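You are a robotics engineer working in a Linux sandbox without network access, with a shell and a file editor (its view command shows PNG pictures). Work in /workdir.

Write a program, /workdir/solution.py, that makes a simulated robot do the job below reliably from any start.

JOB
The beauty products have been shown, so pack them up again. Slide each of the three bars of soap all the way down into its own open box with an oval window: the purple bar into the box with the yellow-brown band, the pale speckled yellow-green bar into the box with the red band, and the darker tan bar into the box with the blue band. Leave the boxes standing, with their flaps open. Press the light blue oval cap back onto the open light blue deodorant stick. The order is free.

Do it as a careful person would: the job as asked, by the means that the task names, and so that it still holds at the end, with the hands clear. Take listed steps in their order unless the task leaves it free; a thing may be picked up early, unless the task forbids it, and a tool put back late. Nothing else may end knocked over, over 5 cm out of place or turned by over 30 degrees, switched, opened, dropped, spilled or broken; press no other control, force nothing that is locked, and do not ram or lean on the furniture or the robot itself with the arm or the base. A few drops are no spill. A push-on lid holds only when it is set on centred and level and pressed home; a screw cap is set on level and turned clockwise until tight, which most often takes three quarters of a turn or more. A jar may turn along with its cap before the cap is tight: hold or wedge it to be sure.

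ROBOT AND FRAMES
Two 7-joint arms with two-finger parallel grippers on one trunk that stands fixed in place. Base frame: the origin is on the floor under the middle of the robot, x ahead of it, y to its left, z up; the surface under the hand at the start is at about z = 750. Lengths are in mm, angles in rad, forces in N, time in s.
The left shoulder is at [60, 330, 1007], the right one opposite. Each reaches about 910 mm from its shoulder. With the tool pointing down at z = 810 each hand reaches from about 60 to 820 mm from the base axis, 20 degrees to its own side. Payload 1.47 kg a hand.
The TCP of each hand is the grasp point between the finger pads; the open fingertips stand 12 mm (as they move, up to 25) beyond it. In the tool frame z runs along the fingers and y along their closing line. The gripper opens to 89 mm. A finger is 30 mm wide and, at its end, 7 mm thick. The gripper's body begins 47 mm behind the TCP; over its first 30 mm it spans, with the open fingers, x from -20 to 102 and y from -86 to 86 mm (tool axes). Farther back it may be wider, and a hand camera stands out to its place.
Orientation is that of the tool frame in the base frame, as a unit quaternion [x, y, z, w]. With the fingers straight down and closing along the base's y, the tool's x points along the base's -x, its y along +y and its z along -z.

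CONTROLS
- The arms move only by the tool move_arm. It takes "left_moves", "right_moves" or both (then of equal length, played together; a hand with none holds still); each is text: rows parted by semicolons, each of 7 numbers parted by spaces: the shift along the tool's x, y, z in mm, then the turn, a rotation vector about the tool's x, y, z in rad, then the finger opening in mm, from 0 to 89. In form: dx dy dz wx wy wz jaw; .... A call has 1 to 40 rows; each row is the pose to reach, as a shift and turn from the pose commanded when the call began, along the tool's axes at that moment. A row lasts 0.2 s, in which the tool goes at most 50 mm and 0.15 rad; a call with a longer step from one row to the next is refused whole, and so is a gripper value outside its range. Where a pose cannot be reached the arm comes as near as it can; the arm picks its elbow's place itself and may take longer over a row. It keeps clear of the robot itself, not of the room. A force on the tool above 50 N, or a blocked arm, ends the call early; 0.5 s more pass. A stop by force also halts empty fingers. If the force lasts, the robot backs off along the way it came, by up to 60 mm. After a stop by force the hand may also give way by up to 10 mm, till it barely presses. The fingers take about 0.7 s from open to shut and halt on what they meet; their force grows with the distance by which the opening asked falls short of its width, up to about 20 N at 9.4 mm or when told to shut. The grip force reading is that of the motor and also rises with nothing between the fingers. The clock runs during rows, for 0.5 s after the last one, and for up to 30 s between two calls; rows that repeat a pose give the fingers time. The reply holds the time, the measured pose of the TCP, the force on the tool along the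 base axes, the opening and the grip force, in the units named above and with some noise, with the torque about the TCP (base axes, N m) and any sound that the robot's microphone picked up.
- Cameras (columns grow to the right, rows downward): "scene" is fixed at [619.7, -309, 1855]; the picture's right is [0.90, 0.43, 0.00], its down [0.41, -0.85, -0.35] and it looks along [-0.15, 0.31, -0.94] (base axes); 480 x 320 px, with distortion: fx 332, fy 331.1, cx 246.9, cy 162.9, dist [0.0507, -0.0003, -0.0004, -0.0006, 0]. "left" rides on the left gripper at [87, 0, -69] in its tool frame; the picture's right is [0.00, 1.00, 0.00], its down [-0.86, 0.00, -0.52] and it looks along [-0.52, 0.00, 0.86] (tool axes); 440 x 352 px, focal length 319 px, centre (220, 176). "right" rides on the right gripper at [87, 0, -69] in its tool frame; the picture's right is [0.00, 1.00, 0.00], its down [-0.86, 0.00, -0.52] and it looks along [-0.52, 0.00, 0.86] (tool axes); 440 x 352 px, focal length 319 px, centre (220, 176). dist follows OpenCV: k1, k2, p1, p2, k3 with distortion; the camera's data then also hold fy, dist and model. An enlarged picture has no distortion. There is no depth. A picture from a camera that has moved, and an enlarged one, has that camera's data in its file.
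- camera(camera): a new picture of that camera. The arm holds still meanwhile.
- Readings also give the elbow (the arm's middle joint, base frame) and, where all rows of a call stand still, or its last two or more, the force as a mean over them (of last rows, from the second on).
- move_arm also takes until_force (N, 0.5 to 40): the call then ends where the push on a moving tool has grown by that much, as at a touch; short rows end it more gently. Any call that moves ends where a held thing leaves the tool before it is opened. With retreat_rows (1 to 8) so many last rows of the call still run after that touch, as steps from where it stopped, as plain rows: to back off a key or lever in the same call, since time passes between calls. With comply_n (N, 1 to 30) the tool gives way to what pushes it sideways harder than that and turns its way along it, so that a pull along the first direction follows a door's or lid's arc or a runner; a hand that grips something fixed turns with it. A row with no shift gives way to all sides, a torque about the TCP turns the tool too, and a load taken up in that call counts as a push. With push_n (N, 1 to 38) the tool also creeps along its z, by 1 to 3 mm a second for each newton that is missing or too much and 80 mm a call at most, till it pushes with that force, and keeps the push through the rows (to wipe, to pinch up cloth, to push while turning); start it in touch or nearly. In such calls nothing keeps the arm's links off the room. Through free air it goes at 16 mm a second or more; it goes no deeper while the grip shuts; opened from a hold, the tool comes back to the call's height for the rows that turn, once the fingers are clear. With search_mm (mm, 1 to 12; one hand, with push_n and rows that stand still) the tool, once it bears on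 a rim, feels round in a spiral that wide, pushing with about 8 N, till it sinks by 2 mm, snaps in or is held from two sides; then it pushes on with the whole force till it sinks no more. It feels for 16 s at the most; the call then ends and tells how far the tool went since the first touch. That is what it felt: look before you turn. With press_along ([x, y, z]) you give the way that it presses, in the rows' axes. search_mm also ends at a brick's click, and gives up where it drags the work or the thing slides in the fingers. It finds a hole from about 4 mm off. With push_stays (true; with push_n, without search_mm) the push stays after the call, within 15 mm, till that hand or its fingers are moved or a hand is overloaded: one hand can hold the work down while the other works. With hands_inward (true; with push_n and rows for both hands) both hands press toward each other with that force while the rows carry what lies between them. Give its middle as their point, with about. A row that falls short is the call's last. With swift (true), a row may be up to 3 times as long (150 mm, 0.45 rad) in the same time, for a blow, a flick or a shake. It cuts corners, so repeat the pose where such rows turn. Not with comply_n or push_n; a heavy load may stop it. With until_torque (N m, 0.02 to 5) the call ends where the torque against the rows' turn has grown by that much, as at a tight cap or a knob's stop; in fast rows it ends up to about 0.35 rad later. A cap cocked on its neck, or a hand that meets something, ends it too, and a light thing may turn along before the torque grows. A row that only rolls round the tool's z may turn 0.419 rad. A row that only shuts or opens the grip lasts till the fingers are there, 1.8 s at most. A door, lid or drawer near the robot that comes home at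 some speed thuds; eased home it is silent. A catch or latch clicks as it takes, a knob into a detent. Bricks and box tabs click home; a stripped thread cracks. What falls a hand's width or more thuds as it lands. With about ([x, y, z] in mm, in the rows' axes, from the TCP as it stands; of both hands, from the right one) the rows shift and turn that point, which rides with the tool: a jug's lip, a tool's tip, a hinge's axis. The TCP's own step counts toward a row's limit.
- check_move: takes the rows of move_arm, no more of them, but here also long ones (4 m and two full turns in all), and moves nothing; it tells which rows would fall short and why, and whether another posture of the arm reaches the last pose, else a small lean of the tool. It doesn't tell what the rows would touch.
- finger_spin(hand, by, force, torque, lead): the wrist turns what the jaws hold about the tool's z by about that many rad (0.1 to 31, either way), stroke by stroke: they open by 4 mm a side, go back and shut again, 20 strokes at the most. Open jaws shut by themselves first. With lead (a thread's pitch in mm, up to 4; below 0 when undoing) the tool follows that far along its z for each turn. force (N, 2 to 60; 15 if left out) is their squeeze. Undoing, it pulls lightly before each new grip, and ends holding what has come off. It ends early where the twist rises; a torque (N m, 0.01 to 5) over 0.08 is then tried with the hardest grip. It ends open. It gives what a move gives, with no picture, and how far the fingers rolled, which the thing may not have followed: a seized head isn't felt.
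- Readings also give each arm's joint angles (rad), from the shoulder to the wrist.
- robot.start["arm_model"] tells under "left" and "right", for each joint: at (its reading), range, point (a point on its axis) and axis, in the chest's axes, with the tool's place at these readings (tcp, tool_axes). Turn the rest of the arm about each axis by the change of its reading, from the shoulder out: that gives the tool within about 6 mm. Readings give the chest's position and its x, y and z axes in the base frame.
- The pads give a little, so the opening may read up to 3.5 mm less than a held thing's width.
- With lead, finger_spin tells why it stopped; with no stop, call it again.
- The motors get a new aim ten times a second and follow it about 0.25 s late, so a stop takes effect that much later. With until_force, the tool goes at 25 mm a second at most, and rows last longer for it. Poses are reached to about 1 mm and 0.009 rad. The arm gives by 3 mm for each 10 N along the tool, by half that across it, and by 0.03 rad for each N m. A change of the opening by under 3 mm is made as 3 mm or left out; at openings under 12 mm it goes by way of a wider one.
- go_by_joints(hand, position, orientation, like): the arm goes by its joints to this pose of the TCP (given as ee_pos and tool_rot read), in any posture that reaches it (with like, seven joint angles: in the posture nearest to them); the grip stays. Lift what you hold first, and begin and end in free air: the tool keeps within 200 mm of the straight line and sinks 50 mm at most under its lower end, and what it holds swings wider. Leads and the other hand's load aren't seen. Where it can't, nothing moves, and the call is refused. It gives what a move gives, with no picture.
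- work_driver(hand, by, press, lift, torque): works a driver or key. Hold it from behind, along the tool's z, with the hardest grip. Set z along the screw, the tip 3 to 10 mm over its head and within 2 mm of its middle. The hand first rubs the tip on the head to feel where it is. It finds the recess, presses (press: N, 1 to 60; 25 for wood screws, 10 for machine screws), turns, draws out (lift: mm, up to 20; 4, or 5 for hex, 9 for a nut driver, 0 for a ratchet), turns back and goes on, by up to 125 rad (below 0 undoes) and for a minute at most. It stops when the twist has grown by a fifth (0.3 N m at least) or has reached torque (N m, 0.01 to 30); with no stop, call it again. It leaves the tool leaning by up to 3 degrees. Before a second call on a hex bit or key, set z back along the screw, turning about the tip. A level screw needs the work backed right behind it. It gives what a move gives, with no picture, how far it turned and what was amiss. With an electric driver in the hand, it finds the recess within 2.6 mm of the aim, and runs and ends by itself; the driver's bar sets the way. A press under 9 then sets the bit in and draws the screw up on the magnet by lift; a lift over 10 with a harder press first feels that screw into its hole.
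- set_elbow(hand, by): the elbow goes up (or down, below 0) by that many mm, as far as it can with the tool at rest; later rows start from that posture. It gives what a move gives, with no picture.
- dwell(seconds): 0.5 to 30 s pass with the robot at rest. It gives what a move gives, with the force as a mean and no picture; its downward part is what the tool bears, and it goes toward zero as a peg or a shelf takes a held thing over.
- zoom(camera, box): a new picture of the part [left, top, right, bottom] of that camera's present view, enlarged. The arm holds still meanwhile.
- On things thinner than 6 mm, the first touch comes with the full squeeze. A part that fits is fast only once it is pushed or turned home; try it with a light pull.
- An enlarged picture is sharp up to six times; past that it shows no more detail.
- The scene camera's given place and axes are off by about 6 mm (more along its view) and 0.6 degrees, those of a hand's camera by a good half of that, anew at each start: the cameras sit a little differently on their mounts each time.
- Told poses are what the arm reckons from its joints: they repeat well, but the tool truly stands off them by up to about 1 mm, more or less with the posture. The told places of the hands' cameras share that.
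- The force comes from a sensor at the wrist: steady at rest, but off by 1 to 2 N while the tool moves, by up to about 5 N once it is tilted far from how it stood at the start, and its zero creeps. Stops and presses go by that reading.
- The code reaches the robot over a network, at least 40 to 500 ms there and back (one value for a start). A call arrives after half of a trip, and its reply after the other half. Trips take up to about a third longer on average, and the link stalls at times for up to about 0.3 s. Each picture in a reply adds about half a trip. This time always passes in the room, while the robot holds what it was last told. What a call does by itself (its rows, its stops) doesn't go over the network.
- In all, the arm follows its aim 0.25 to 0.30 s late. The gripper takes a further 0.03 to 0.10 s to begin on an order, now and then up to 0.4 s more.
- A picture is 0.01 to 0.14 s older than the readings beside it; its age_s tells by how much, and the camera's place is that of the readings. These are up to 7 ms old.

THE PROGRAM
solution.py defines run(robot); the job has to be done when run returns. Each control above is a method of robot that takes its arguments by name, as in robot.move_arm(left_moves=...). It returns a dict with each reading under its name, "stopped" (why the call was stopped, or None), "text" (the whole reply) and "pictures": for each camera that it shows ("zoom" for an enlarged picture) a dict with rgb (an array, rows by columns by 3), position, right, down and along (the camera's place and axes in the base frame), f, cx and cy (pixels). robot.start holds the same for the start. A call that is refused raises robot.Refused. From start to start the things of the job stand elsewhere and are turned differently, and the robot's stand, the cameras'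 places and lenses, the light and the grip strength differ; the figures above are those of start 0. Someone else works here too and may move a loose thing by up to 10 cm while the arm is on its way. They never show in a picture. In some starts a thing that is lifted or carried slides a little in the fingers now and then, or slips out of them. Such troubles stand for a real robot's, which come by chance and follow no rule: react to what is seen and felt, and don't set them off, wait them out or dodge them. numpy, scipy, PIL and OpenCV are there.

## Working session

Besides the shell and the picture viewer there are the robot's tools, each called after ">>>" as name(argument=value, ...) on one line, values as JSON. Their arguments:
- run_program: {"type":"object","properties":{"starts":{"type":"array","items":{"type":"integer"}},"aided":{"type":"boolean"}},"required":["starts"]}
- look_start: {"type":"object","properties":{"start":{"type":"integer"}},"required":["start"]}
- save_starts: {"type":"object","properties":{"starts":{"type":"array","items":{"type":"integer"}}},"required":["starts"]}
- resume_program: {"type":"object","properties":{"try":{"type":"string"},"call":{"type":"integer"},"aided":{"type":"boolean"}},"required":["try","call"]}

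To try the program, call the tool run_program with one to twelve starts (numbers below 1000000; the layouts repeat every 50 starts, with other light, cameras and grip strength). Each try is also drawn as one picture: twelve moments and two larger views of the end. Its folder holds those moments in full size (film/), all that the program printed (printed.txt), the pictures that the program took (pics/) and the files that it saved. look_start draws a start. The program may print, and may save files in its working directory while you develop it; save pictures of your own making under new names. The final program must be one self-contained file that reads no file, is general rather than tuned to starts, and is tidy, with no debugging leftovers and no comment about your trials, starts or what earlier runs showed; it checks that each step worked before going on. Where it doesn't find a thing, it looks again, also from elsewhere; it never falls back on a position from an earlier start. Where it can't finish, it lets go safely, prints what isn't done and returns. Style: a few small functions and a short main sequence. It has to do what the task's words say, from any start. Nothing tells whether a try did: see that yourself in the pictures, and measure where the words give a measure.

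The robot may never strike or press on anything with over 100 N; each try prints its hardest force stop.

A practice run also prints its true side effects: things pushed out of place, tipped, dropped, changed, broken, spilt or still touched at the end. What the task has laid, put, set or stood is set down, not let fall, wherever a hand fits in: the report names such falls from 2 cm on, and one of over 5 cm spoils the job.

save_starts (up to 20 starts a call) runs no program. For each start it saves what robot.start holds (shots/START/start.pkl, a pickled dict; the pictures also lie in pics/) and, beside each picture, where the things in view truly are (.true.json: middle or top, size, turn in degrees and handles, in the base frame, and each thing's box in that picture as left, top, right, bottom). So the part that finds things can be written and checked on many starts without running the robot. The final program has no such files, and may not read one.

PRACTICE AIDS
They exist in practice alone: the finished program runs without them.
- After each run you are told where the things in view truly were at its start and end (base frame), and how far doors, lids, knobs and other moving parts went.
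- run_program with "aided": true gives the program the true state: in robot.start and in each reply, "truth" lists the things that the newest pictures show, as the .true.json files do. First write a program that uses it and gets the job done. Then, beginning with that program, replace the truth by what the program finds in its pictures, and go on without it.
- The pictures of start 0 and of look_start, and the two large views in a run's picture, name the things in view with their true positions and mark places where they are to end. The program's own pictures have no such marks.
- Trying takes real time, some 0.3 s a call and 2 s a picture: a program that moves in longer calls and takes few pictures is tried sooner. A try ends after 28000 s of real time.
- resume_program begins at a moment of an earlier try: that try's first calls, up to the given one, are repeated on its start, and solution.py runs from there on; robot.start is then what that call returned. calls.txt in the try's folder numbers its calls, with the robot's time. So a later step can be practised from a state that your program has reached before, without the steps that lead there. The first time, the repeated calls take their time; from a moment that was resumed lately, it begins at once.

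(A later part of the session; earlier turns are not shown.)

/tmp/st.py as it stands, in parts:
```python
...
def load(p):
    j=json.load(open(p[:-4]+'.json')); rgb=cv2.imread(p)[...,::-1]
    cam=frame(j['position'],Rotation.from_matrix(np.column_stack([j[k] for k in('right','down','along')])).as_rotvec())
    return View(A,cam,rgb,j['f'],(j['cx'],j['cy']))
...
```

>>> run_program(starts=[6300,6303,6311,6322,6339,6341,6342,6343,6344,6345,6346,6347], aided=true)

```text
start 6300: the program ran to its end; ended at 541 s after 264 calls; force stops 0; side effects: none; picture: runs/047_start6300/film.png
truly, at the start (base frame, mm): lavender soap middle [310.0, -29.0, 778.0], turned -149.0 degrees; lavender soap box top [468.0, -132.0, 752.0], turned -87.0 degrees; mint soap middle [374.0, -346.0, 778.0], turned -69.0 degrees; mint soap box top [772.0, 24.0, 752.0], turned -81.0 degrees; oatmeal soap middle [310.0, 131.0, 778.0], turned 44.0 degrees; oatmeal soap box top [614.0, -137.0, 752.0], turned 85.0 degrees; deodorant stick middle [877.0, 238.0, 802.0], turned 126.0 degrees; deodorant cap middle [520.0, 240.0, 767.0], turned -90.0 degrees; lavender soap box flap middle [499.0, -130.0, 823.0], turned to 160.0 degrees (shut 0.0, open 160.0); body butter jar lid middle [667.0, 310.0, 808.0], turned -76.0 degrees; body butter jar middle [667.0, 310.0, 780.0], turned -76.0 degrees; oatmeal soap box flap middle [583.0, -135.0, 823.0], turned to 160.0 degrees (shut 0.0, open 160.0); lavender soap box middle [468.0, -132.0, 783.0], turned -87.0 degrees; perfume vial middle [571.0, -207.0, 758.0], turned -93.0 degrees; oatmeal soap box middle [614.0, -137.0, 783.0], turned 85.0 degrees; perfume sample box flap middle [573.0, -261.0, 759.0], turned to 0.0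 degrees (shut 0.0, open 160.0)
truly, at the end (base frame, mm): lavender soap middle [474.0, -130.0, 780.0], turned -87.0 degrees; mint soap middle [768.0, 22.0, 780.0], turned -82.0 degrees; mint soap box top [767.0, 21.0, 752.0], turned -82.0 degrees; oatmeal soap middle [617.0, -136.0, 780.0], turned 86.0 degrees; deodorant stick middle [877.0, 237.0, 802.0], turned 126.0 degrees
truly, parts that move: lavender soap box flap turns from 0 (shut) to 160 (open) degrees: 160 at the start, 160 to 160 on the way, 160 at the end; oatmeal soap box flap turns from 0 (shut) to 160 (open) degrees: 160 at the start, 160 to 160 on the way, 160 at the end; perfume sample box flap turns from 0 (shut) to 160 (open) degrees: 0 at the start, 0 to 0 on the way, 0 at the end; yellow cage hook turns from 0 (shut) to 80 (open) degrees: -0 at the start, -0 to -0 on the way, -0 at the end; yellow cage lid turns from 0 (shut) to 105 (open) degrees: -0 at the start, -0 to -0 on the way, -0 at the end; face oil box flap turns from 0 (shut) to 160 (open) degrees: -0 at the start, -0 to -0 on the way, -0 at the end; mint soap box flap turns from 0 (shut) to 160 (open) degrees: 160 at the start, 160 to 160 on the way, 160 at the end; face sponge box flap turns from 0 (shut) to 160 (open) degrees: -0 at the start, -0 to -0 on the way, -0 at the end
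193 the speckled soap caught on the red box
201 the speckled soap caught on the red box
209 the speckled soap caught on the red box
ok ok ok ok cpu 131

start 6303: the program ran to its end; ended at 518 s after 240 calls; force stops 0; side effects: none; picture: runs/047_start6303/film.png
truly, at the start (base frame, mm): lavender soap middle [499.0, -138.0, 778.0], turned 134.0 degrees; lavender soap box top [724.0, -76.0, 752.0], turned 100.0 degrees; mint soap middle [431.0, -294.0, 778.0], turned -12.0 degrees; mint soap box top [558.0, -38.0, 752.0], turned 151.0 degrees; oatmeal soap middle [362.0, -25.0, 778.0], turned -170.0 degrees; oatmeal soap box top [584.0, -215.0, 752.0], turned 166.0 degrees; deodorant stick middle [760.0, -174.0, 802.0], turned 164.0 degrees; oatmeal soap box flap middle [577.0, -245.0, 823.0], turned to 160.0 degrees (shut 0.0, open 160.0); oatmeal soap box middle [584.0, -215.0, 783.0], turned 166.0 degrees; perfume vial middle [621.0, -307.0, 758.0], turned -93.0 degrees; perfume sample box flap middle [623.0, -361.0, 759.0], turned to 0.0 degrees (shut 0.0, open 160.0); mint soap box flap middle [543.0, -65.0, 823.0], turned to 160.0 degrees (shut 0.0, open 160.0); yellow cage lid middle [645.0, -498.0, 835.0], turned to -0.0 degrees (shut 0.0, open 105.0); perfume vial middle [624.0, -420.0, 758.0], turned -95.0 degrees; perfume cap middle [665.0, -309.0, 758.0], turned -93.0 degrees; deodorant cap middle [570.0, 140.0, 767.0], turned -90.0 degrees
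truly, at the end (base frame, mm): lavender soap middle [725.0, -77.0, 780.0], turned -81.0 degrees; mint soap middle [556.0, -40.0, 780.0], turned -24.0 degrees; oatmeal soap middle [585.0, -215.0, 780.0], turned 166.0 degrees; deodorant stick middle [761.0, -174.0, 802.0], turned 163.0 degrees
truly, parts that move: oatmeal soap box flap turns from 0 (shut) to 160 (open) degrees: 160 at the start, 159.9 to 160 on the way, 159.9 at the end; perfume sample box flap turns from 0 (shut) to 160 (open) degrees: 0 at the start, 0 to 0 on the way, 0 at the end; mint soap box flap turns from 0 (shut) to 160 (open) degrees: 160 at the start, 160 to 160 on the way, 160 at the end; yellow cage lid turns from 0 (shut) to 105 (open) degrees: -0 at the start, -0 to -0 on the way, -0 at the end; black cage lid turns from 0 (shut) to 105 (open) degrees: -0 at the start, -0 to -0 on the way, -0 at the end; lavender soap box flap turns from 0 (shut) to 160 (open) degrees: 160 at the start, 160 to 160 on the way, 160 at the end; face oil box flap turns from 0 (shut) to 160 (open) degrees: -0 at the start, -0 to -0 on the way, -0 at the end; mirror head turns from 0 (shut) to 35 (open) degrees: 0 at the start, 0 to 0 on the way, 0 at the end
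ok ok ok ok cpu 159

start 6311: the program ran to its end; ended at 553 s after 234 calls; force stops 0; side effects: none; picture: runs/047_start6311/film.png
truly, at the start (base frame, mm): lavender soap middle [423.0, 78.0, 778.0], turned -121.0 degrees; lavender soap box top [622.0, 56.0, 752.0], turned -82.0 degrees; mint soap middle [305.0, -361.0, 778.0], turned -82.0 degrees; mint soap box top [746.0, 33.0, 752.0], turned -54.0 degrees; oatmeal soap middle [468.0, 188.0, 778.0], turned 135.0 degrees; oatmeal soap box top [520.0, 39.0, 752.0], turned 81.0 degrees; deodorant stick middle [788.0, -50.0, 802.0], turned 12.0 degrees; oatmeal soap box flap middle [489.0, 44.0, 823.0], turned to 160.0 degrees (shut 0.0, open 160.0); deodorant cap middle [570.0, 190.0, 767.0], turned -90.0 degrees; oatmeal soap box middle [520.0, 39.0, 783.0], turned 81.0 degrees; perfume vial middle [621.0, -257.0, 758.0], turned -93.0 degrees; lavender soap box flap middle [653.0, 60.0, 823.0], turned to 160.0 degrees (shut 0.0, open 160.0); lavender soap box middle [622.0, 56.0, 783.0], turned -82.0 degrees; perfume sample box flap middle [623.0, -311.0, 759.0], turned to 0.0 degrees (shut 0.0, open 160.0); perfume cap middle [665.0, -259.0, 758.0], turned -93.0 degrees; body butter jar lid middle [717.0, 260.0, 808.0], turned -76.0 degrees
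truly, at the end (base frame, mm): lavender soap middle [621.0, 56.0, 780.0], turned -82.0 degrees; lavender soap box top [619.0, 57.0, 752.0], turned -82.0 degrees; mint soap middle [745.0, 31.0, 780.0], turned -54.0 degrees; mint soap box top [745.0, 31.0, 752.0], turned -54.0 degrees; oatmeal soap middle [520.0, 40.0, 780.0], turned 80.0 degrees; oatmeal soap box top [520.0, 41.0, 752.0], turned 80.0 degrees; deodorant stick middle [789.0, -49.0, 802.0], turned 12.0 degrees
truly, parts that move: oatmeal soap box flap turns from 0 (shut) to 160 (open) degrees: 160 at the start, 159.9 to 160 on the way, 159.9 at the end; lavender soap box flap turns from 0 (shut) to 160 (open) degrees: 160 at the start, 160 to 160 on the way, 160 at the end; perfume sample box flap turns from 0 (shut) to 160 (open) degrees: 0 at the start, 0 to 0 on the way, 0 at the end; yellow cage lid turns from 0 (shut) to 105 (open) degrees: -0 at the start, -0 to -0 on the way, -0 at the end; mint soap box flap turns from 0 (shut) to 160 (open) degrees: 160 at the start, 160 to 160 on the way, 160 at the end; face oil box flap turns from 0 (shut) to 160 (open) degrees: -0 at the start, -0 to -0 on the way, -0 at the end; mirror head turns from 0 (shut) to 35 (open) degrees: 0 at the start, 0 to 0 on the way, 0 at the end; face sponge box flap turns from 0 (shut) to 160 (open) degrees: -0 at the start, -0 to -0 on the way, -0 at the end
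ok ok ok ok cpu 143

start 6322: the program ran to its end; ended at 749 s after 343 calls; force stops 0; side effects: none; picture: runs/047_start6322/film.png
truly, at the start (base frame, mm): lavender soap middle [286.0, 181.0, 778.0], turned 154.0 degrees; lavender soap box top [638.0, 206.0, 752.0], turned 116.0 degrees; mint soap middle [433.0, -238.0, 778.0], turned -44.0 degrees; mint soap box top [795.0, -41.0, 752.0], turned 5.0 degrees; oatmeal soap middle [449.0, 305.0, 778.0], turned -62.0 degrees; oatmeal soap box top [376.0, 39.0, 752.0], turned -168.0 degrees; deodorant stick middle [593.0, 63.0, 802.0], turned 9.0 degrees; oatmeal soap box flap middle [383.0, 9.0, 823.0], turned to 160.0 degrees (shut 0.0, open 160.0); oatmeal soap box middle [376.0, 39.0, 783.0], turned -168.0 degrees; perfume vial middle [571.0, -207.0, 758.0], turned -93.0 degrees; perfume sample box flap middle [573.0, -261.0, 759.0], turned to 0.0 degrees (shut 0.0, open 160.0); perfume cap middle [615.0, -209.0, 758.0], turned -93.0 degrees; citrus perfume spray head middle [618.0, -209.0, 758.0], slid to -0.0 (shut 0.0, open 2.0); face sponge box flap middle [735.0, -197.0, 854.0], turned to -0.0 degrees (shut 0.0, open 160.0); perfume sample box middle [613.0, -263.0, 759.0], turned 87.0 degrees; lavender soap box flap middle [610.0, 192.0, 823.0], turned to 160.0 degrees (shut 0.0, open 160.0)
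truly, at the end (base frame, mm): lavender soap middle [638.0, 207.0, 780.0], turned -64.0 degrees; lavender soap box top [637.0, 208.0, 752.0], turned 116.0 degrees; mint soap middle [796.0, -42.0, 780.0], turned 6.0 degrees; oatmeal soap middle [376.0, 38.0, 780.0], turned 14.0 degrees; deodorant stick middle [594.0, 62.0, 802.0], turned 9.0 degrees
truly, parts that move: oatmeal soap box flap turns from 0 (shut) to 160 (open) degrees: 160 at the start, 160 to 160 on the way, 160 at the end; perfume sample box flap turns from 0 (shut) to 160 (open) degrees: 0 at the start, 0 to 0 on the way, 0 at the end; citrus perfume spray head slides from 0 (shut) to 2 (open) mm: -0 at the start, -0 to -0 on the way, -0 at the end; face sponge box flap turns from 0 (shut) to 160 (open) degrees: -0 at the start, -0 to -0 on the way, -0 at the end; lavender soap box flap turns from 0 (shut) to 160 (open) degrees: 160 at the start, 160 to 160 on the way, 160 at the end; yellow cage lid turns from 0 (shut) to 105 (open) degrees: -0 at the start, -0 to -0 on the way, -0 at the end; mint soap box flap turns from 0 (shut) to 160 (open) degrees: 160 at the start, 159.9 to 160 on the way, 160 at the end; face oil box flap turns from 0 (shut) to 160 (open) degrees: -0 at the start, -0 to -0 on the way, -0 at the end
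107 the tan soap has slipped out of the fingers
273 the purple soap has slipped out of the fingers
ok ok ok ok cpu 227

start 6339: the program ran to its end; ended at 497 s after 245 calls; force stops 0; side effects: none; picture: runs/047_start6339/film.png
truly, at the start (base frame, mm): lavender soap middle [384.0, 17.0, 778.0], turned -162.0 degrees; lavender soap box top [693.0, 26.0, 752.0], turned -149.0 degrees; mint soap middle [480.0, -407.0, 778.0], turned -42.0 degrees; mint soap box top [576.0, -170.0, 752.0], turned -54.0 degrees; oatmeal soap middle [340.0, 167.0, 778.0], turned 59.0 degrees; oatmeal soap box top [734.0, 134.0, 752.0], turned 69.0 degrees; deodorant stick middle [816.0, 5.0, 802.0], turned 64.0 degrees; deodorant cap middle [520.0, 190.0, 767.0], turned -90.0 degrees; mint soap box flap middle [601.0, -152.0, 823.0], turned to 160.0 degrees (shut 0.0, open 160.0); body butter jar lid middle [667.0, 260.0, 808.0], turned -76.0 degrees; mint soap box middle [576.0, -170.0, 783.0], turned -54.0 degrees; body butter jar middle [667.0, 260.0, 780.0], turned -76.0 degrees; oatmeal soap box flap middle [705.0, 145.0, 823.0], turned to 160.0 degrees (shut 0.0, open 160.0); perfume vial middle [571.0, -257.0, 758.0], turned -93.0 degrees; perfume sample box flap middle [573.0, -311.0, 759.0], turned to 0.0 degrees (shut 0.0, open 160.0); perfume cap middle [615.0, -259.0, 758.0], turned -93.0 degrees
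truly, at the end (base frame, mm): lavender soap middle [688.0, 26.0, 780.0], turned -149.0 degrees; lavender soap box top [688.0, 25.0, 752.0], turned -149.0 degrees; mint soap middle [575.0, -172.0, 780.0], turned -53.0 degrees; oatmeal soap middle [733.0, 133.0, 780.0], turned 69.0 degrees; deodorant stick middle [816.0, 4.0, 802.0], turned 64.0 degrees
truly, parts that move: mint soap box flap turns from 0 (shut) to 160 (open) degrees: 160 at the start, 160 to 160 on the way, 160 at the end; oatmeal soap box flap turns from 0 (shut) to 160 (open) degrees: 160 at the start, 160 to 160 on the way, 160 at the end; perfume sample box flap turns from 0 (shut) to 160 (open) degrees: 0 at the start, 0 to 0 on the way, 0 at the end; lavender soap box flap turns from 0 (shut) to 160 (open) degrees: 160 at the start, 160 to 160 on the way, 160 at the end; yellow cage lid turns from 0 (shut) to 105 (open) degrees: -0 at the start, -0 to -0 on the way, -0 at the end; face oil box flap turns from 0 (shut) to 160 (open) degrees: -0 at the start, -0 to -0 on the way, -0 at the end; mirror head turns from 0 (shut) to 35 (open) degrees: 0 at the start, 0 to 0 on the way, 0 at the end; face sponge box flap turns from 0 (shut) to 160 (open) degrees: -0 at the start, -0 to -0 on the way, -0 at the end
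ok ok ok ok cpu 136

start 6341: the program ran to its end; ended at 505 s after 229 calls; force stops 0; side effects: none; picture: runs/047_start6341/film.png
truly, at the start (base frame, mm): lavender soap middle [419.0, -68.0, 778.0], turned -31.0 degrees; lavender soap box top [462.0, -134.0, 752.0], turned 9.0 degrees; mint soap middle [306.0, -63.0, 778.0], turned -54.0 degrees; mint soap box top [480.0, 61.0, 752.0], turned 39.0 degrees; oatmeal soap middle [356.0, 41.0, 778.0], turned 27.0 degrees; oatmeal soap box top [624.0, -35.0, 752.0], turned 31.0 degrees; deodorant stick middle [775.0, 32.0, 802.0], turned 78.0 degrees; lavender soap box flap middle [457.0, -103.0, 823.0], turned to 160.0 degrees (shut 0.0, open 160.0); lavender soap box middle [462.0, -134.0, 783.0], turned 9.0 degrees; perfume vial middle [521.0, -257.0, 758.0], turned -93.0 degrees; mint soap box flap middle [460.0, 85.0, 823.0], turned to 160.0 degrees (shut 0.0, open 160.0); perfume cap middle [565.0, -259.0, 758.0], turned -93.0 degrees; citrus perfume spray head middle [568.0, -259.0, 758.0], slid to -0.0 (shut 0.0, open 2.0); perfume sample box flap middle [523.0, -311.0, 759.0], turned to 0.0 degrees (shut 0.0, open 160.0); oatmeal soap box flap middle [608.0, -8.0, 823.0], turned to 160.0 degrees (shut 0.0, open 160.0); face sponge box flap middle [685.0, -247.0, 854.0], turned to -0.0 degrees (shut 0.0, open 160.0)
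truly, at the end (base frame, mm): lavender soap middle [460.0, -135.0, 780.0], turned 8.0 degrees; lavender soap box top [461.0, -135.0, 752.0], turned 9.0 degrees; mint soap middle [480.0, 60.0, 780.0], turned -140.0 degrees; mint soap box top [480.0, 59.0, 752.0], turned 40.0 degrees; oatmeal soap middle [625.0, -36.0, 780.0], turned 31.0 degrees; deodorant stick middle [775.0, 32.0, 802.0], turned 78.0 degrees; silk hydrangea bunch middle [682.0, -519.0, 876.0], turned -90.0 degrees; black cage lid middle [575.0, -550.0, 844.0], turned to -0.0 degrees (shut 0.0, open 105.0); yellow cage lid middle [545.0, -448.0, 835.0], turned to -0.0 degrees (shut 0.0, open 105.0)
truly, parts that move: lavender soap box flap turns from 0 (shut) to 160 (open) degrees: 160 at the start, 160 to 160 on the way, 160 at the end; mint soap box flap turns from 0 (shut) to 160 (open) degrees: 160 at the start, 160 to 160 on the way, 160 at the end; citrus perfume spray head slides from 0 (shut) to 2 (open) mm: -0 at the start, -0 to -0 on the way, -0 at the end; perfume sample box flap turns from 0 (shut) to 160 (open) degrees: 0 at the start, 0 to 0 on the way, 0 at the end; oatmeal soap box flap turns from 0 (shut) to 160 (open) degrees: 160 at the start, 160 to 160 on the way, 160 at the end; face sponge box flap turns from 0 (shut) to 160 (open) degrees: -0 at the start, -0 to -0 on the way, -0 at the end; yellow cage lid turns from 0 (shut) to 105 (open) degrees: -0 at the start, -0 to -0 on the way, -0 at the end; black cage lid turns from 0 (shut) to 105 (open) degrees: -0 at the start, -0 to -0 on the way, -0 at the end
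ok ok ok ok cpu 164

start 6342: the program ran to its end; ended at 489 s after 233 calls; force stops 0; side effects: none; picture: runs/047_start6342/film.png
truly, at the start (base frame, mm): lavender soap middle [217.0, -193.0, 778.0], turned 60.0 degrees; lavender soap box top [692.0, -157.0, 752.0], turned -172.0 degrees; mint soap middle [322.0, -428.0, 778.0], turned -101.0 degrees; mint soap box top [326.0, -223.0, 752.0], turned -148.0 degrees; oatmeal soap middle [325.0, 140.0, 778.0], turned -101.0 degrees; oatmeal soap box top [602.0, 88.0, 752.0], turned -152.0 degrees; deodorant stick middle [797.0, -50.0, 802.0], turned -100.0 degrees; deodorant cap middle [470.0, 140.0, 767.0], turned -90.0 degrees; oatmeal soap box flap middle [617.0, 61.0, 823.0], turned to 160.0 degrees (shut 0.0, open 160.0); mint soap box flap middle [342.0, -249.0, 823.0], turned to 160.0 degrees (shut 0.0, open 160.0); oatmeal soap box middle [602.0, 88.0, 783.0], turned -152.0 degrees; body butter jar lid middle [617.0, 210.0, 808.0], turned -76.0 degrees; mint soap box middle [326.0, -223.0, 783.0], turned -148.0 degrees; body butter jar middle [617.0, 210.0, 780.0], turned -76.0 degrees; perfume vial middle [521.0, -307.0, 758.0], turned -93.0 degrees; foundation cap middle [737.0, 189.0, 820.0], turned -82.0 degrees
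truly, at the end (base frame, mm): lavender soap middle [692.0, -156.0, 780.0], turned -172.0 degrees; lavender soap box top [693.0, -155.0, 752.0], turned -172.0 degrees; mint soap middle [326.0, -222.0, 780.0], turned 32.0 degrees; mint soap box top [327.0, -220.0, 752.0], turned -148.0 degrees; oatmeal soap middle [601.0, 88.0, 780.0], turned -153.0 degrees; oatmeal soap box top [600.0, 88.0, 752.0], turned -152.0 degrees; deodorant stick middle [797.0, -50.0, 802.0], turned -100.0 degrees; silk hydrangea bunch middle [682.0, -569.0, 876.0], turned -90.0 degrees; black cage lid middle [575.0, -600.0, 844.0], turned to -0.0 degrees (shut 0.0, open 105.0); yellow cage lid middle [545.0, -498.0, 835.0], turned to -0.0 degrees (shut 0.0, open 105.0)
truly, parts that move: oatmeal soap box flap turns from 0 (shut) to 160 (open) degrees: 160 at the start, 160 to 160 on the way, 160 at the end; mint soap box flap turns from 0 (shut) to 160 (open) degrees: 160 at the start, 160 to 160 on the way, 160 at the end; face oil box flap turns from 0 (shut) to 160 (open) degrees: -0 at the start, -0 to -0 on the way, -0 at the end; yellow cage lid turns from 0 (shut) to 105 (open) degrees: -0 at the start, -0 to -0 on the way, -0 at the end; black cage lid turns from 0 (shut) to 105 (open) degrees: -0 at the start, -0 to -0 on the way, -0 at the end; mirror head turns from 0 (shut) to 35 (open) degrees: 0 at the start, 0 to 0 on the way, 0 at the end; face brush head turns from 0 (shut) to 360 (open) degrees: 0 at the start, 0 to 0 on the way, 0 at the end; lavender soap box flap turns from 0 (shut) to 160 (open) degrees: 160 at the start, 160 to 160 on the way, 160 at the end
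ok ok ok ok cpu 136

start 6343: the program ran to its end; ended at 539 s after 259 calls; force stops 0; side effects: none; picture: runs/047_start6343/film.png
truly, at the start (base frame, mm): lavender soap middle [335.0, 108.0, 778.0], turned 38.0 degrees; lavender soap box top [379.0, 12.0, 752.0], turned 174.0 degrees; mint soap middle [244.0, -70.0, 778.0], turned -88.0 degrees; mint soap box top [491.0, 214.0, 752.0], turned 100.0 degrees; oatmeal soap middle [240.0, 213.0, 778.0], turned -51.0 degrees; oatmeal soap box top [641.0, 110.0, 752.0], turned 14.0 degrees; deodorant stick middle [939.0, 351.0, 802.0], turned 98.0 degrees; lavender soap box flap middle [376.0, -19.0, 823.0], turned to 160.0 degrees (shut 0.0, open 160.0); lavender soap box middle [379.0, 12.0, 783.0], turned 174.0 degrees; perfume vial middle [521.0, -107.0, 758.0], turned -93.0 degrees; perfume sample box flap middle [523.0, -161.0, 759.0], turned to 0.0 degrees (shut 0.0, open 160.0); perfume cap middle [565.0, -109.0, 758.0], turned -93.0 degrees; deodorant cap middle [470.0, 340.0, 767.0], turned -90.0 degrees; citrus perfume spray head middle [568.0, -109.0, 758.0], slid to -0.0 (shut 0.0, open 2.0); face sponge box flap middle [685.0, -97.0, 854.0], turned to -0.0 degrees (shut 0.0, open 160.0); body butter jar lid middle [617.0, 410.0, 808.0], turned -76.0 degrees
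truly, at the end (base frame, mm): lavender soap middle [376.0, 7.0, 780.0], turned -2.0 degrees; mint soap middle [491.0, 215.0, 780.0], turned -81.0 degrees; oatmeal soap middle [644.0, 107.0, 780.0], turned -164.0 degrees; oatmeal soap box top [644.0, 108.0, 752.0], turned 15.0 degrees; deodorant stick middle [941.0, 351.0, 802.0], turned 97.0 degrees
truly, parts that move: lavender soap box flap turns from 0 (shut) to 160 (open) degrees: 160 at the start, 160 to 160 on the way, 160 at the end; perfume sample box flap turns from 0 (shut) to 160 (open) degrees: 0 at the start, 0 to 0 on the way, 0 at the end; citrus perfume spray head slides from 0 (shut) to 2 (open) mm: -0 at the start, -0 to -0 on the way, -0 at the end; face sponge box flap turns from 0 (shut) to 160 (open) degrees: -0 at the start, -0 to -0 on the way, -0 at the end; mint soap box flap turns from 0 (shut) to 160 (open) degrees: 160 at the start, 160 to 160 on the way, 160 at the end; yellow cage lid turns from 0 (shut) to 105 (open) degrees: -0 at the start, -0 to -0 on the way, -0 at the end; oatmeal soap box flap turns from 0 (shut) to 160 (open) degrees: 160 at the start, 160 to 160 on the way, 160 at the end; face oil box flap turns from 0 (shut) to 160 (open) degrees: -0 at the start, -0 to -0 on the way, -0 at the end
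ok ok ok ok cpu 147

start 6344: the program ran to its end; ended at 705 s after 307 calls; force stops 0; side effects: none; picture: runs/047_start6344/film.png
truly, at the start (base frame, mm): lavender soap middle [291.0, -45.0, 778.0], turned 2.0 degrees; lavender soap box top [699.0, 70.0, 752.0], turned -49.0 degrees; mint soap middle [307.0, -140.0, 778.0], turned -168.0 degrees; mint soap box top [439.0, 16.0, 752.0], turned -82.0 degrees; oatmeal soap middle [371.0, 286.0, 778.0], turned -113.0 degrees; oatmeal soap box top [570.0, 188.0, 752.0], turned 10.0 degrees; deodorant stick middle [668.0, -33.0, 802.0], turned 3.0 degrees; mint soap box flap middle [470.0, 20.0, 823.0], turned to 160.0 degrees (shut 0.0, open 160.0); mint soap box middle [439.0, 16.0, 783.0], turned -82.0 degrees; oatmeal soap box flap middle [565.0, 219.0, 823.0], turned to 160.0 degrees (shut 0.0, open 160.0); deodorant cap middle [470.0, 190.0, 767.0], turned -90.0 degrees; perfume vial middle [521.0, -257.0, 758.0], turned -93.0 degrees; face sponge box flap middle [685.0, -247.0, 854.0], turned to -0.0 degrees (shut 0.0, open 160.0); perfume cap middle [565.0, -259.0, 758.0], turned -93.0 degrees; citrus perfume spray head middle [568.0, -259.0, 758.0], slid to -0.0 (shut 0.0, open 2.0); body butter jar lid middle [617.0, 260.0, 808.0], turned -76.0 degrees
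truly, at the end (base frame, mm): lavender soap middle [697.0, 67.0, 780.0], turned -50.0 degrees; lavender soap box top [698.0, 68.0, 752.0], turned -50.0 degrees; mint soap middle [440.0, 16.0, 780.0], turned -81.0 degrees; mint soap box top [439.0, 17.0, 752.0], turned -83.0 degrees; oatmeal soap middle [569.0, 188.0, 780.0], turned -170.0 degrees; deodorant stick middle [669.0, -33.0, 802.0], turned 3.0 degrees; silk hydrangea bunch middle [683.0, -518.0, 876.0], turned -90.0 degrees; black cage lid middle [575.0, -550.0, 844.0], turned to -0.0 degrees (shut 0.0, open 105.0); yellow cage lid middle [545.0, -448.0, 835.0], turned to -0.0 degrees (shut 0.0, open 105.0)
truly, parts that move: mint soap box flap turns from 0 (shut) to 160 (open) degrees: 160 at the start, 160 to 160 on the way, 160 at the end; oatmeal soap box flap turns from 0 (shut) to 160 (open) degrees: 160 at the start, 160 to 160 on the way, 160 at the end; face sponge box flap turns from 0 (shut) to 160 (open) degrees: -0 at the start, -0 to -0 on the way, -0 at the end; citrus perfume spray head slides from 0 (shut) to 2 (open) mm: -0 at the start, -0 to -0 on the way, -0 at the end; yellow cage lid turns from 0 (shut) to 105 (open) degrees: -0 at the start, -0 to -0 on the way, -0 at the end; black cage lid turns from 0 (shut) to 105 (open) degrees: -0 at the start, -0 to -0 on the way, -0 at the end; lavender soap box flap turns from 0 (shut) to 160 (open) degrees: 160 at the start, 160 to 160 on the way, 160 at the end; face oil box flap turns from 0 (shut) to 160 (open) degrees: -0 at the start, -0 to -0 on the way, -0 at the end
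111 the speckled soap has slipped out of the fingers
267 the cap has been moved
ok ok ok ok cpu 218

start 6345: the program ran to its end; ended at 475 s after 231 calls; force stops 0; side effects: none; picture: runs/047_start6345/film.png
truly, at the start (base frame, mm): lavender soap middle [326.0, 39.0, 778.0], turned -65.0 degrees; lavender soap box top [609.0, 23.0, 752.0], turned -170.0 degrees; mint soap middle [418.0, -158.0, 778.0], turned 86.0 degrees; mint soap box top [472.0, -38.0, 752.0], turned -120.0 degrees; oatmeal soap middle [540.0, 149.0, 778.0], turned -161.0 degrees; oatmeal soap box top [455.0, 67.0, 752.0], turned 39.0 degrees; deodorant stick middle [799.0, 213.0, 802.0], turned -94.0 degrees; oatmeal soap box flap middle [436.0, 91.0, 823.0], turned to 160.0 degrees (shut 0.0, open 160.0); mint soap box flap middle [499.0, -54.0, 823.0], turned to 160.0 degrees (shut 0.0, open 160.0); deodorant cap middle [570.0, 240.0, 767.0], turned -90.0 degrees; mint soap box middle [472.0, -38.0, 783.0], turned -120.0 degrees; oatmeal soap box middle [455.0, 67.0, 783.0], turned 39.0 degrees; body butter jar lid middle [717.0, 310.0, 808.0], turned -76.0 degrees; lavender soap box flap middle [615.0, -8.0, 823.0], turned to 160.0 degrees (shut 0.0, open 160.0); body butter jar middle [717.0, 310.0, 780.0], turned -76.0 degrees; lavender soap box middle [609.0, 23.0, 783.0], turned -170.0 degrees
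truly, at the end (base frame, mm): lavender soap middle [608.0, 24.0, 780.0], turned 11.0 degrees; mint soap middle [469.0, -37.0, 780.0], turned 60.0 degrees; oatmeal soap middle [456.0, 67.0, 780.0], turned -142.0 degrees; oatmeal soap box top [455.0, 65.0, 752.0], turned 39.0 degrees; deodorant stick middle [799.0, 212.0, 802.0], turned -94.0 degrees
truly, parts that move: oatmeal soap box flap turns from 0 (shut) to 160 (open) degrees: 160 at the start, 160 to 160 on the way, 160 at the end; mint soap box flap turns from 0 (shut) to 160 (open) degrees: 160 at the start, 160 to 160 on the way, 160 at the end; lavender soap box flap turns from 0 (shut) to 160 (open) degrees: 160 at the start, 160 to 160 on the way, 160 at the end; face sponge box flap turns from 0 (shut) to 160 (open) degrees: -0 at the start, -0 to -0 on the way, -0 at the end; face oil box flap turns from 0 (shut) to 160 (open) degrees: -0 at the start, -0 to -0 on the way, -0 at the end; black cage lid turns from 0 (shut) to 105 (open) degrees: -0 at the start, -0 to -0 on the way, -0 at the end; yellow cage lid turns from 0 (shut) to 105 (open) degrees: -0 at the start, -0 to -0 on the way, -0 at the end; diffuser gift box flap turns from 0 (shut) to 160 (open) degrees: -0 at the start, -0 to -0 on the way, -0 at the end
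ok ok ok ok cpu 161

start 6346: the program ran to its end; ended at 546 s after 276 calls; force stops 0; side effects: none; picture: runs/047_start6346/film.png
truly, at the start (base frame, mm): lavender soap middle [365.0, -52.0, 778.0], turned 144.0 degrees; lavender soap box top [491.0, -67.0, 752.0], turned -84.0 degrees; mint soap middle [433.0, -443.0, 778.0], turned 63.0 degrees; oatmeal soap middle [355.0, 146.0, 778.0], turned -167.0 degrees; oatmeal soap box top [597.0, 25.0, 752.0], turned -3.0 degrees; deodorant stick middle [691.0, 129.0, 802.0], turned 56.0 degrees; deodorant cap middle [570.0, 140.0, 767.0], turned -90.0 degrees; oatmeal soap box flap middle [599.0, 56.0, 823.0], turned to 160.0 degrees (shut 0.0, open 160.0); lavender soap box flap middle [522.0, -64.0, 823.0], turned to 160.0 degrees (shut 0.0, open 160.0); lavender soap box middle [491.0, -67.0, 783.0], turned -84.0 degrees; oatmeal soap box middle [597.0, 25.0, 783.0], turned -3.0 degrees; body butter jar lid middle [717.0, 210.0, 808.0], turned -76.0 degrees; perfume vial middle [621.0, -307.0, 758.0], turned -93.0 degrees; body butter jar middle [717.0, 210.0, 780.0], turned -76.0 degrees; perfume sample box flap middle [623.0, -361.0, 759.0], turned to 0.0 degrees (shut 0.0, open 160.0); perfume cap middle [665.0, -309.0, 758.0], turned -93.0 degrees
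truly, at the end (base frame, mm): lavender soap middle [490.0, -68.0, 780.0], turned 96.0 degrees; lavender soap box top [489.0, -67.0, 752.0], turned -84.0 degrees; mint soap middle [836.0, -158.0, 780.0], turned -150.0 degrees; mint soap box top [835.0, -157.0, 752.0], turned -150.0 degrees; oatmeal soap middle [595.0, 27.0, 780.0], turned 176.0 degrees; oatmeal soap box top [595.0, 25.0, 752.0], turned -4.0 degrees; deodorant stick middle [692.0, 129.0, 802.0], turned 57.0 degrees
truly, parts that move: oatmeal soap box flap turns from 0 (shut) to 160 (open) degrees: 160 at the start, 160 to 160 on the way, 160 at the end; lavender soap box flap turns from 0 (shut) to 160 (open) degrees: 160 at the start, 160 to 160 on the way, 160 at the end; perfume sample box flap turns from 0 (shut) to 160 (open) degrees: 0 at the start, 0 to 0 on the way, 0 at the end; yellow cage hook turns from 0 (shut) to 80 (open) degrees: -0 at the start, -0 to -0 on the way, -0 at the end; yellow cage lid turns from 0 (shut) to 105 (open) degrees: -0 at the start, -0 to -0 on the way, -0 at the end; face oil box flap turns from 0 (shut) to 160 (open) degrees: -0 at the start, -0 to -0 on the way, -0 at the end; mirror head turns from 0 (shut) to 35 (open) degrees: 0 at the start, 0 to 0 on the way, 0 at the end; face sponge box flap turns from 0 (shut) to 160 (open) degrees: -0 at the start, -0 to -0 on the way, -0 at the end
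167 the cap has slipped out of the fingers
ok ok ok ok cpu 166

start 6347: the program ran to its end; ended at 504 s after 238 calls; force stops 0; side effects: none; picture: runs/047_start6347/film.png
truly, at the start (base frame, mm): lavender soap middle [379.0, -110.0, 778.0], turned 125.0 degrees; lavender soap box top [706.0, -9.0, 752.0], turned 154.0 degrees; mint soap middle [294.0, -380.0, 778.0], turned -175.0 degrees; mint soap box top [581.0, -94.0, 752.0], turned 159.0 degrees; oatmeal soap middle [282.0, -25.0, 778.0], turned -144.0 degrees; oatmeal soap box top [689.0, -138.0, 752.0], turned -60.0 degrees; deodorant stick middle [820.0, 216.0, 802.0], turned 123.0 degrees; mint soap box flap middle [570.0, -123.0, 823.0], turned to 160.0 degrees (shut 0.0, open 160.0); mint soap box middle [581.0, -94.0, 783.0], turned 159.0 degrees; deodorant cap middle [470.0, 190.0, 767.0], turned -90.0 degrees; perfume vial middle [521.0, -257.0, 758.0], turned -93.0 degrees; perfume cap middle [565.0, -259.0, 758.0], turned -93.0 degrees; citrus perfume spray head middle [568.0, -259.0, 758.0], slid to -0.0 (shut 0.0, open 2.0); face sponge box flap middle [685.0, -247.0, 854.0], turned to -0.0 degrees (shut 0.0, open 160.0); perfume sample box flap middle [523.0, -311.0, 759.0], turned to 0.0 degrees (shut 0.0, open 160.0); body butter jar lid middle [617.0, 260.0, 808.0], turned -76.0 degrees
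truly, at the end (base frame, mm): lavender soap middle [707.0, -8.0, 780.0], turned 154.0 degrees; lavender soap box top [705.0, -7.0, 752.0], turned 154.0 degrees; mint soap middle [580.0, -94.0, 780.0], turned -21.0 degrees; mint soap box top [580.0, -95.0, 752.0], turned 159.0 degrees; oatmeal soap middle [687.0, -140.0, 780.0], turned 121.0 degrees; oatmeal soap box top [686.0, -139.0, 752.0], turned -59.0 degrees; deodorant stick middle [820.0, 216.0, 802.0], turned 123.0 degrees; silk hydrangea bunch middle [682.0, -519.0, 876.0], turned -90.0 degrees; black cage lid middle [575.0, -550.0, 844.0], turned to -0.0 degrees (shut 0.0, open 105.0); yellow cage lid middle [545.0, -448.0, 835.0], turned to -0.0 degrees (shut 0.0, open 105.0)
truly, parts that move: mint soap box flap turns from 0 (shut) to 160 (open) degrees: 160 at the start, 160 to 160 on the way, 160 at the end; citrus perfume spray head slides from 0 (shut) to 2 (open) mm: -0 at the start, -0 to -0 on the way, -0 at the end; face sponge box flap turns from 0 (shut) to 160 (open) degrees: -0 at the start, -0 to -0 on the way, -0 at the end; perfume sample box flap turns from 0 (shut) to 160 (open) degrees: 0 at the start, 0 to 0 on the way, 0 at the end; yellow cage lid turns from 0 (shut) to 105 (open) degrees: -0 at the start, -0 to -0 on the way, -0 at the end; black cage lid turns from 0 (shut) to 105 (open) degrees: -0 at the start, -0 to -0 on the way, -0 at the end; face oil box flap turns from 0 (shut) to 160 (open) degrees: -0 at the start, -0 to -0 on the way, -0 at the end; lavender soap box flap turns from 0 (shut) to 160 (open) degrees: 160 at the start, 160 to 160 on the way, 160 at the end
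ok ok ok ok cpu 145
```

```bash
cd /workdir; python tools/summ.py 047_start6300 | cut -c1-260; awk '$1>=170 && $1<=228' runs/047_start6300/dbg.txt | cut -c1-190; python - <<'E'
import pickle,numpy as np
L=pickle.load(open('/workdir/runs/047_start6300/log.pkl','rb'))
for i in range(186,222):
    n,a,r=L[i]
    if n=='move_arm' and a.get('until_force'):
        s='left' if 'left_moves' in a else 'right'
        print(i,s,r[s+'_ee_pos'],r[s+'_contact_force'],r[s+'_moment'],r[s+'_gripper_width'],str(r['stopped'])[:100],a[s+'_moves'].count(';')+1)
E
```

```text
047_start6300 t531 ferr 1.7 .16/.97 .51/.7 -.19/.93 .32/1.0 .05/1.01 -.05/1.0  low 0.73@41 0.83@45 
 102 tan:rT0(0.0+0.1) e[-0.6 -0.5 0.2] in-0 p[0.] 
 137 pur:rT0(0.0+0.1) e[0.8 -0.1 0.5] in-1 p[-0.4] 
 167 spe:lT45(0.2+0.6) e[0.8 -0.7 -0.5] in29 !193 slid@199 e[0.8 -0.5 -1.2] in28 !201 e[1.3 -0.9 -1. ] in28 !209 e[0.8 -1.3 -1. ] in0 p[-0.2] 
 228 cap:lE45(0.5+1.6) e[-0.1 0.5 -1.6] in-0 psnap p[0.]
175 t373 cpu125 locate l speckled soap 0.97 seen 1.00 [-1.14 -0.73  0.21 -0.    0.    0.23]  vs mint soap [ 0.1 -1.3  0.4] dyaw 0.0 tilt 0
175 t373 cpu125 located  vs mint soap [ 0.1 -1.3  0.1] dyaw 0.0 tilt 0
177 t375 cpu125 check l speckled soap 0.99 seen 0.88 [ 0.04  0.04  0.01 -0.    0.   -0.02]  vs mint soap [ 0.1 -1.3  0.2] dyaw 0.0 tilt 0
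180 t379 cpu125 held 0.88 [-3.03  0.04 -1.77  0.    2.65  0.04] belief  vs mint soap [ 0.5 -0.8 -0.4] dyaw 0.1 tilt 0
180 t379 cpu125 calibrate left [-0.12 -1.11 -3.12 -0.17 -0.22 -0.64]
188 t395 cpu126 held 0.81 [-0.92 -0.04 -0.49 -0.    1.1   0.02] belief  vs mint soap [ 0.3 -0.2 -0.3] dyaw 0.3 tilt 1
189 t395 cpu126 locate l red box 0.90 seen 1.00 [ 0.33 -1.39 -0.53 -0.08  0.18  0.58]  vs mint soap box [-0.5 -0.2  0.1] dyaw 0.2 tilt 0
189 t395 cpu126 located  vs mint soap box [-0.6 -0.1  0.6] dyaw 0.1 tilt 0
191 t398 cpu126 held 0.81 [-0.75  0.   -0.63 -0.    0.86  0.01] belief  vs mint soap [ 0.2 -0.8 -0.5] dyaw 0.4 tilt 19
192 t398 cpu126 check l red box 0.84 seen 0.19 [ 0.84  0.29 -0.01  0.01  0.    0.03]  vs mint soap box [-0.2 -0.9  0.6] dyaw 0.2 tilt 0
193 t405 cpu126 inside [28.58] stopped in row 31 (lef  [1.7, -1.4, 2.2] [-0.1, -0.2, -0.3]
193 t405 cpu126 SAY the speckled soap caught on the red box
196 t409 cpu126 held 0.81 [-0.96 -0.04 -0.5  -0.    1.15  0.02] belief  vs mint soap [ 0.1 -0.6 -0.5] dyaw 0.2 tilt 1
197 t409 cpu126 locate l red box 0.89 seen 1.00 [ 1.9  -1.01 -0.93 -0.1   0.14 -0.55]  vs mint soap box [-0.3 -0.2 -0.3] dyaw 0.6 tilt 0
197 t409 cpu126 located  vs mint soap box [-0.5  0.1  0.6] dyaw 0.6 tilt 0
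199 t412 cpu127 held 0.83 [-1.27  0.04 -0.3  -0.    1.58 -0.03] belief  vs mint soap [ 0.2  0.  -0.8] dyaw 0.6 tilt 18
199 t412 cpu127 slid  vs mint soap [ 0.3 -0.4 -1.2] dyaw 0.1 tilt 18
200 t412 cpu127 check l red box 0.98 seen 0.17 [ 0.85  0.08 -0.01  0.01  0.   -0.04]  vs mint soap box [-0.3 -0.8  0.6] dyaw 0.6 tilt 0
201 t420 cpu127 inside [28.09] stopped in row 35 (lef  [1.7, -1.4, 2.0] [0.1, -0.1, -0.2]
201 t420 cpu127 SAY the speckled soap caught on the red box
204 t424 cpu127 held 0.83 [-0.37 -0.08 -0.3  -0.    0.36  0.03] belief  vs mint soap [ 0.3 -1.2 -1.1] dyaw 0.4 tilt 2
205 t424 cpu127 locate l red box 0.91 seen 1.00 [ 1.07 -2.26 -0.93 -0.09  0.17  0.06]  vs mint soap box [-0.5 -0.4 -0.3] dyaw -0.3 tilt 0
205 t424 cpu127 located  vs mint soap box [-0.7 -0.2  0.6] dyaw -0.3 tilt 0
207 t427 cpu127 held 0.84 [ 0.2  -0.06 -0.54 -0.   -0.39  0.04] belief  vs mint soap [ 0.6 -1.1 -1. ] dyaw -0.6 tilt 19
208 t427 cpu127 check l red box 0.95 seen 0.17 [ 0.98 -0.31 -0.01  0.01  0.    0.  ]  vs mint soap box [-0.9 -1.2  0.6] dyaw -0.3 tilt 0
209 t435 cpu127 inside [27.89] stopped in row 35 (lef  [1.2, -1.0, 1.6] [-0.2, 0.0, 0.1]
209 t435 cpu127 SAY the speckled soap caught on the red box
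212 t440 cpu127 held 0.83 [-0.31 -0.08 -0.27 -0.    0.27  0.03] belief  vs mint soap [ 1.  -0.9 -1.2] dyaw 0.4 tilt 1
213 t440 cpu127 locate l red box 0.90 seen 1.00 [ 0.4  -1.3  -0.72 -0.1   0.16 -0.68]  vs mint soap box [ 0.1  0.2 -0.1] dyaw 0.0 tilt 0
213 t440 cpu127 located  vs mint soap box [-0.1  0.4  0.6] dyaw 0.0 tilt 0
215 t442 cpu127 held 0.82 [-0.06 -0.04 -0.44 -0.   -0.07  0.02] belief  vs mint soap [ 0.7 -0.9 -1. ] dyaw -0.3 tilt 18
216 t442 cpu127 check l red box 0.84 seen 0.21 [ 1.12  0.02 -0.01  0.01  0.    0.07]  vs mint soap box [ 0.1 -0.7  0.6] dyaw 0.1 tilt 0
218 t454 cpu127 inside [0.29] None  [1.9, -1.4, -1.4] [-0.6, -0.4, 0.0]
222 t460 cpu128 locate l red box 0.97 seen 0.96 [-0.71  0.44 -0.97 -0.03  0.11  0.18]  vs mint soap box [ 0.3  0.1 -0.3] dyaw 0.2 tilt 0
222 t460 cpu128 located  vs mint soap box [0.2 0.3 0.6] dyaw 0.3 tilt 0
226 t472 cpu128 press [-0.16] stopped in row 17 (lef  [1.8, -1.4, 0.0] [0.0, 0.2, 0.0]
228 t475 cpu129 plan cap:lE45(0.5+1.6)
193 left [763.0, 23.1, 877.3] [1.7, -1.4, 2.2] [0.15, 0.22, -0.14] 24.8 stopped in row 31 (left hand): the force on the tool changed by as much as was asked; the commanded  40
201 left [765.0, 22.1, 877.0] [1.7, -1.4, 2.0] [0.2, 0.23, -0.13] 24.8 stopped in row 35 (left hand): the force on the tool changed by as much as was asked; the commanded  40
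209 left [760.3, 20.4, 876.8] [1.2, -1.0, 1.6] [0.18, 0.2, -0.12] 24.8 stopped in row 35 (left hand): the force on the tool changed by as much as was asked; the commanded  40
217 left [768.3, 25.9, 866.5] [1.8, -1.2, -1.4] [0.08, 0.2, -0.17] 24.8 None 40
218 left [768.1, 26.4, 849.2] [1.9, -1.4, -1.4] [0.11, 0.2, -0.18] 24.8 None 13
```

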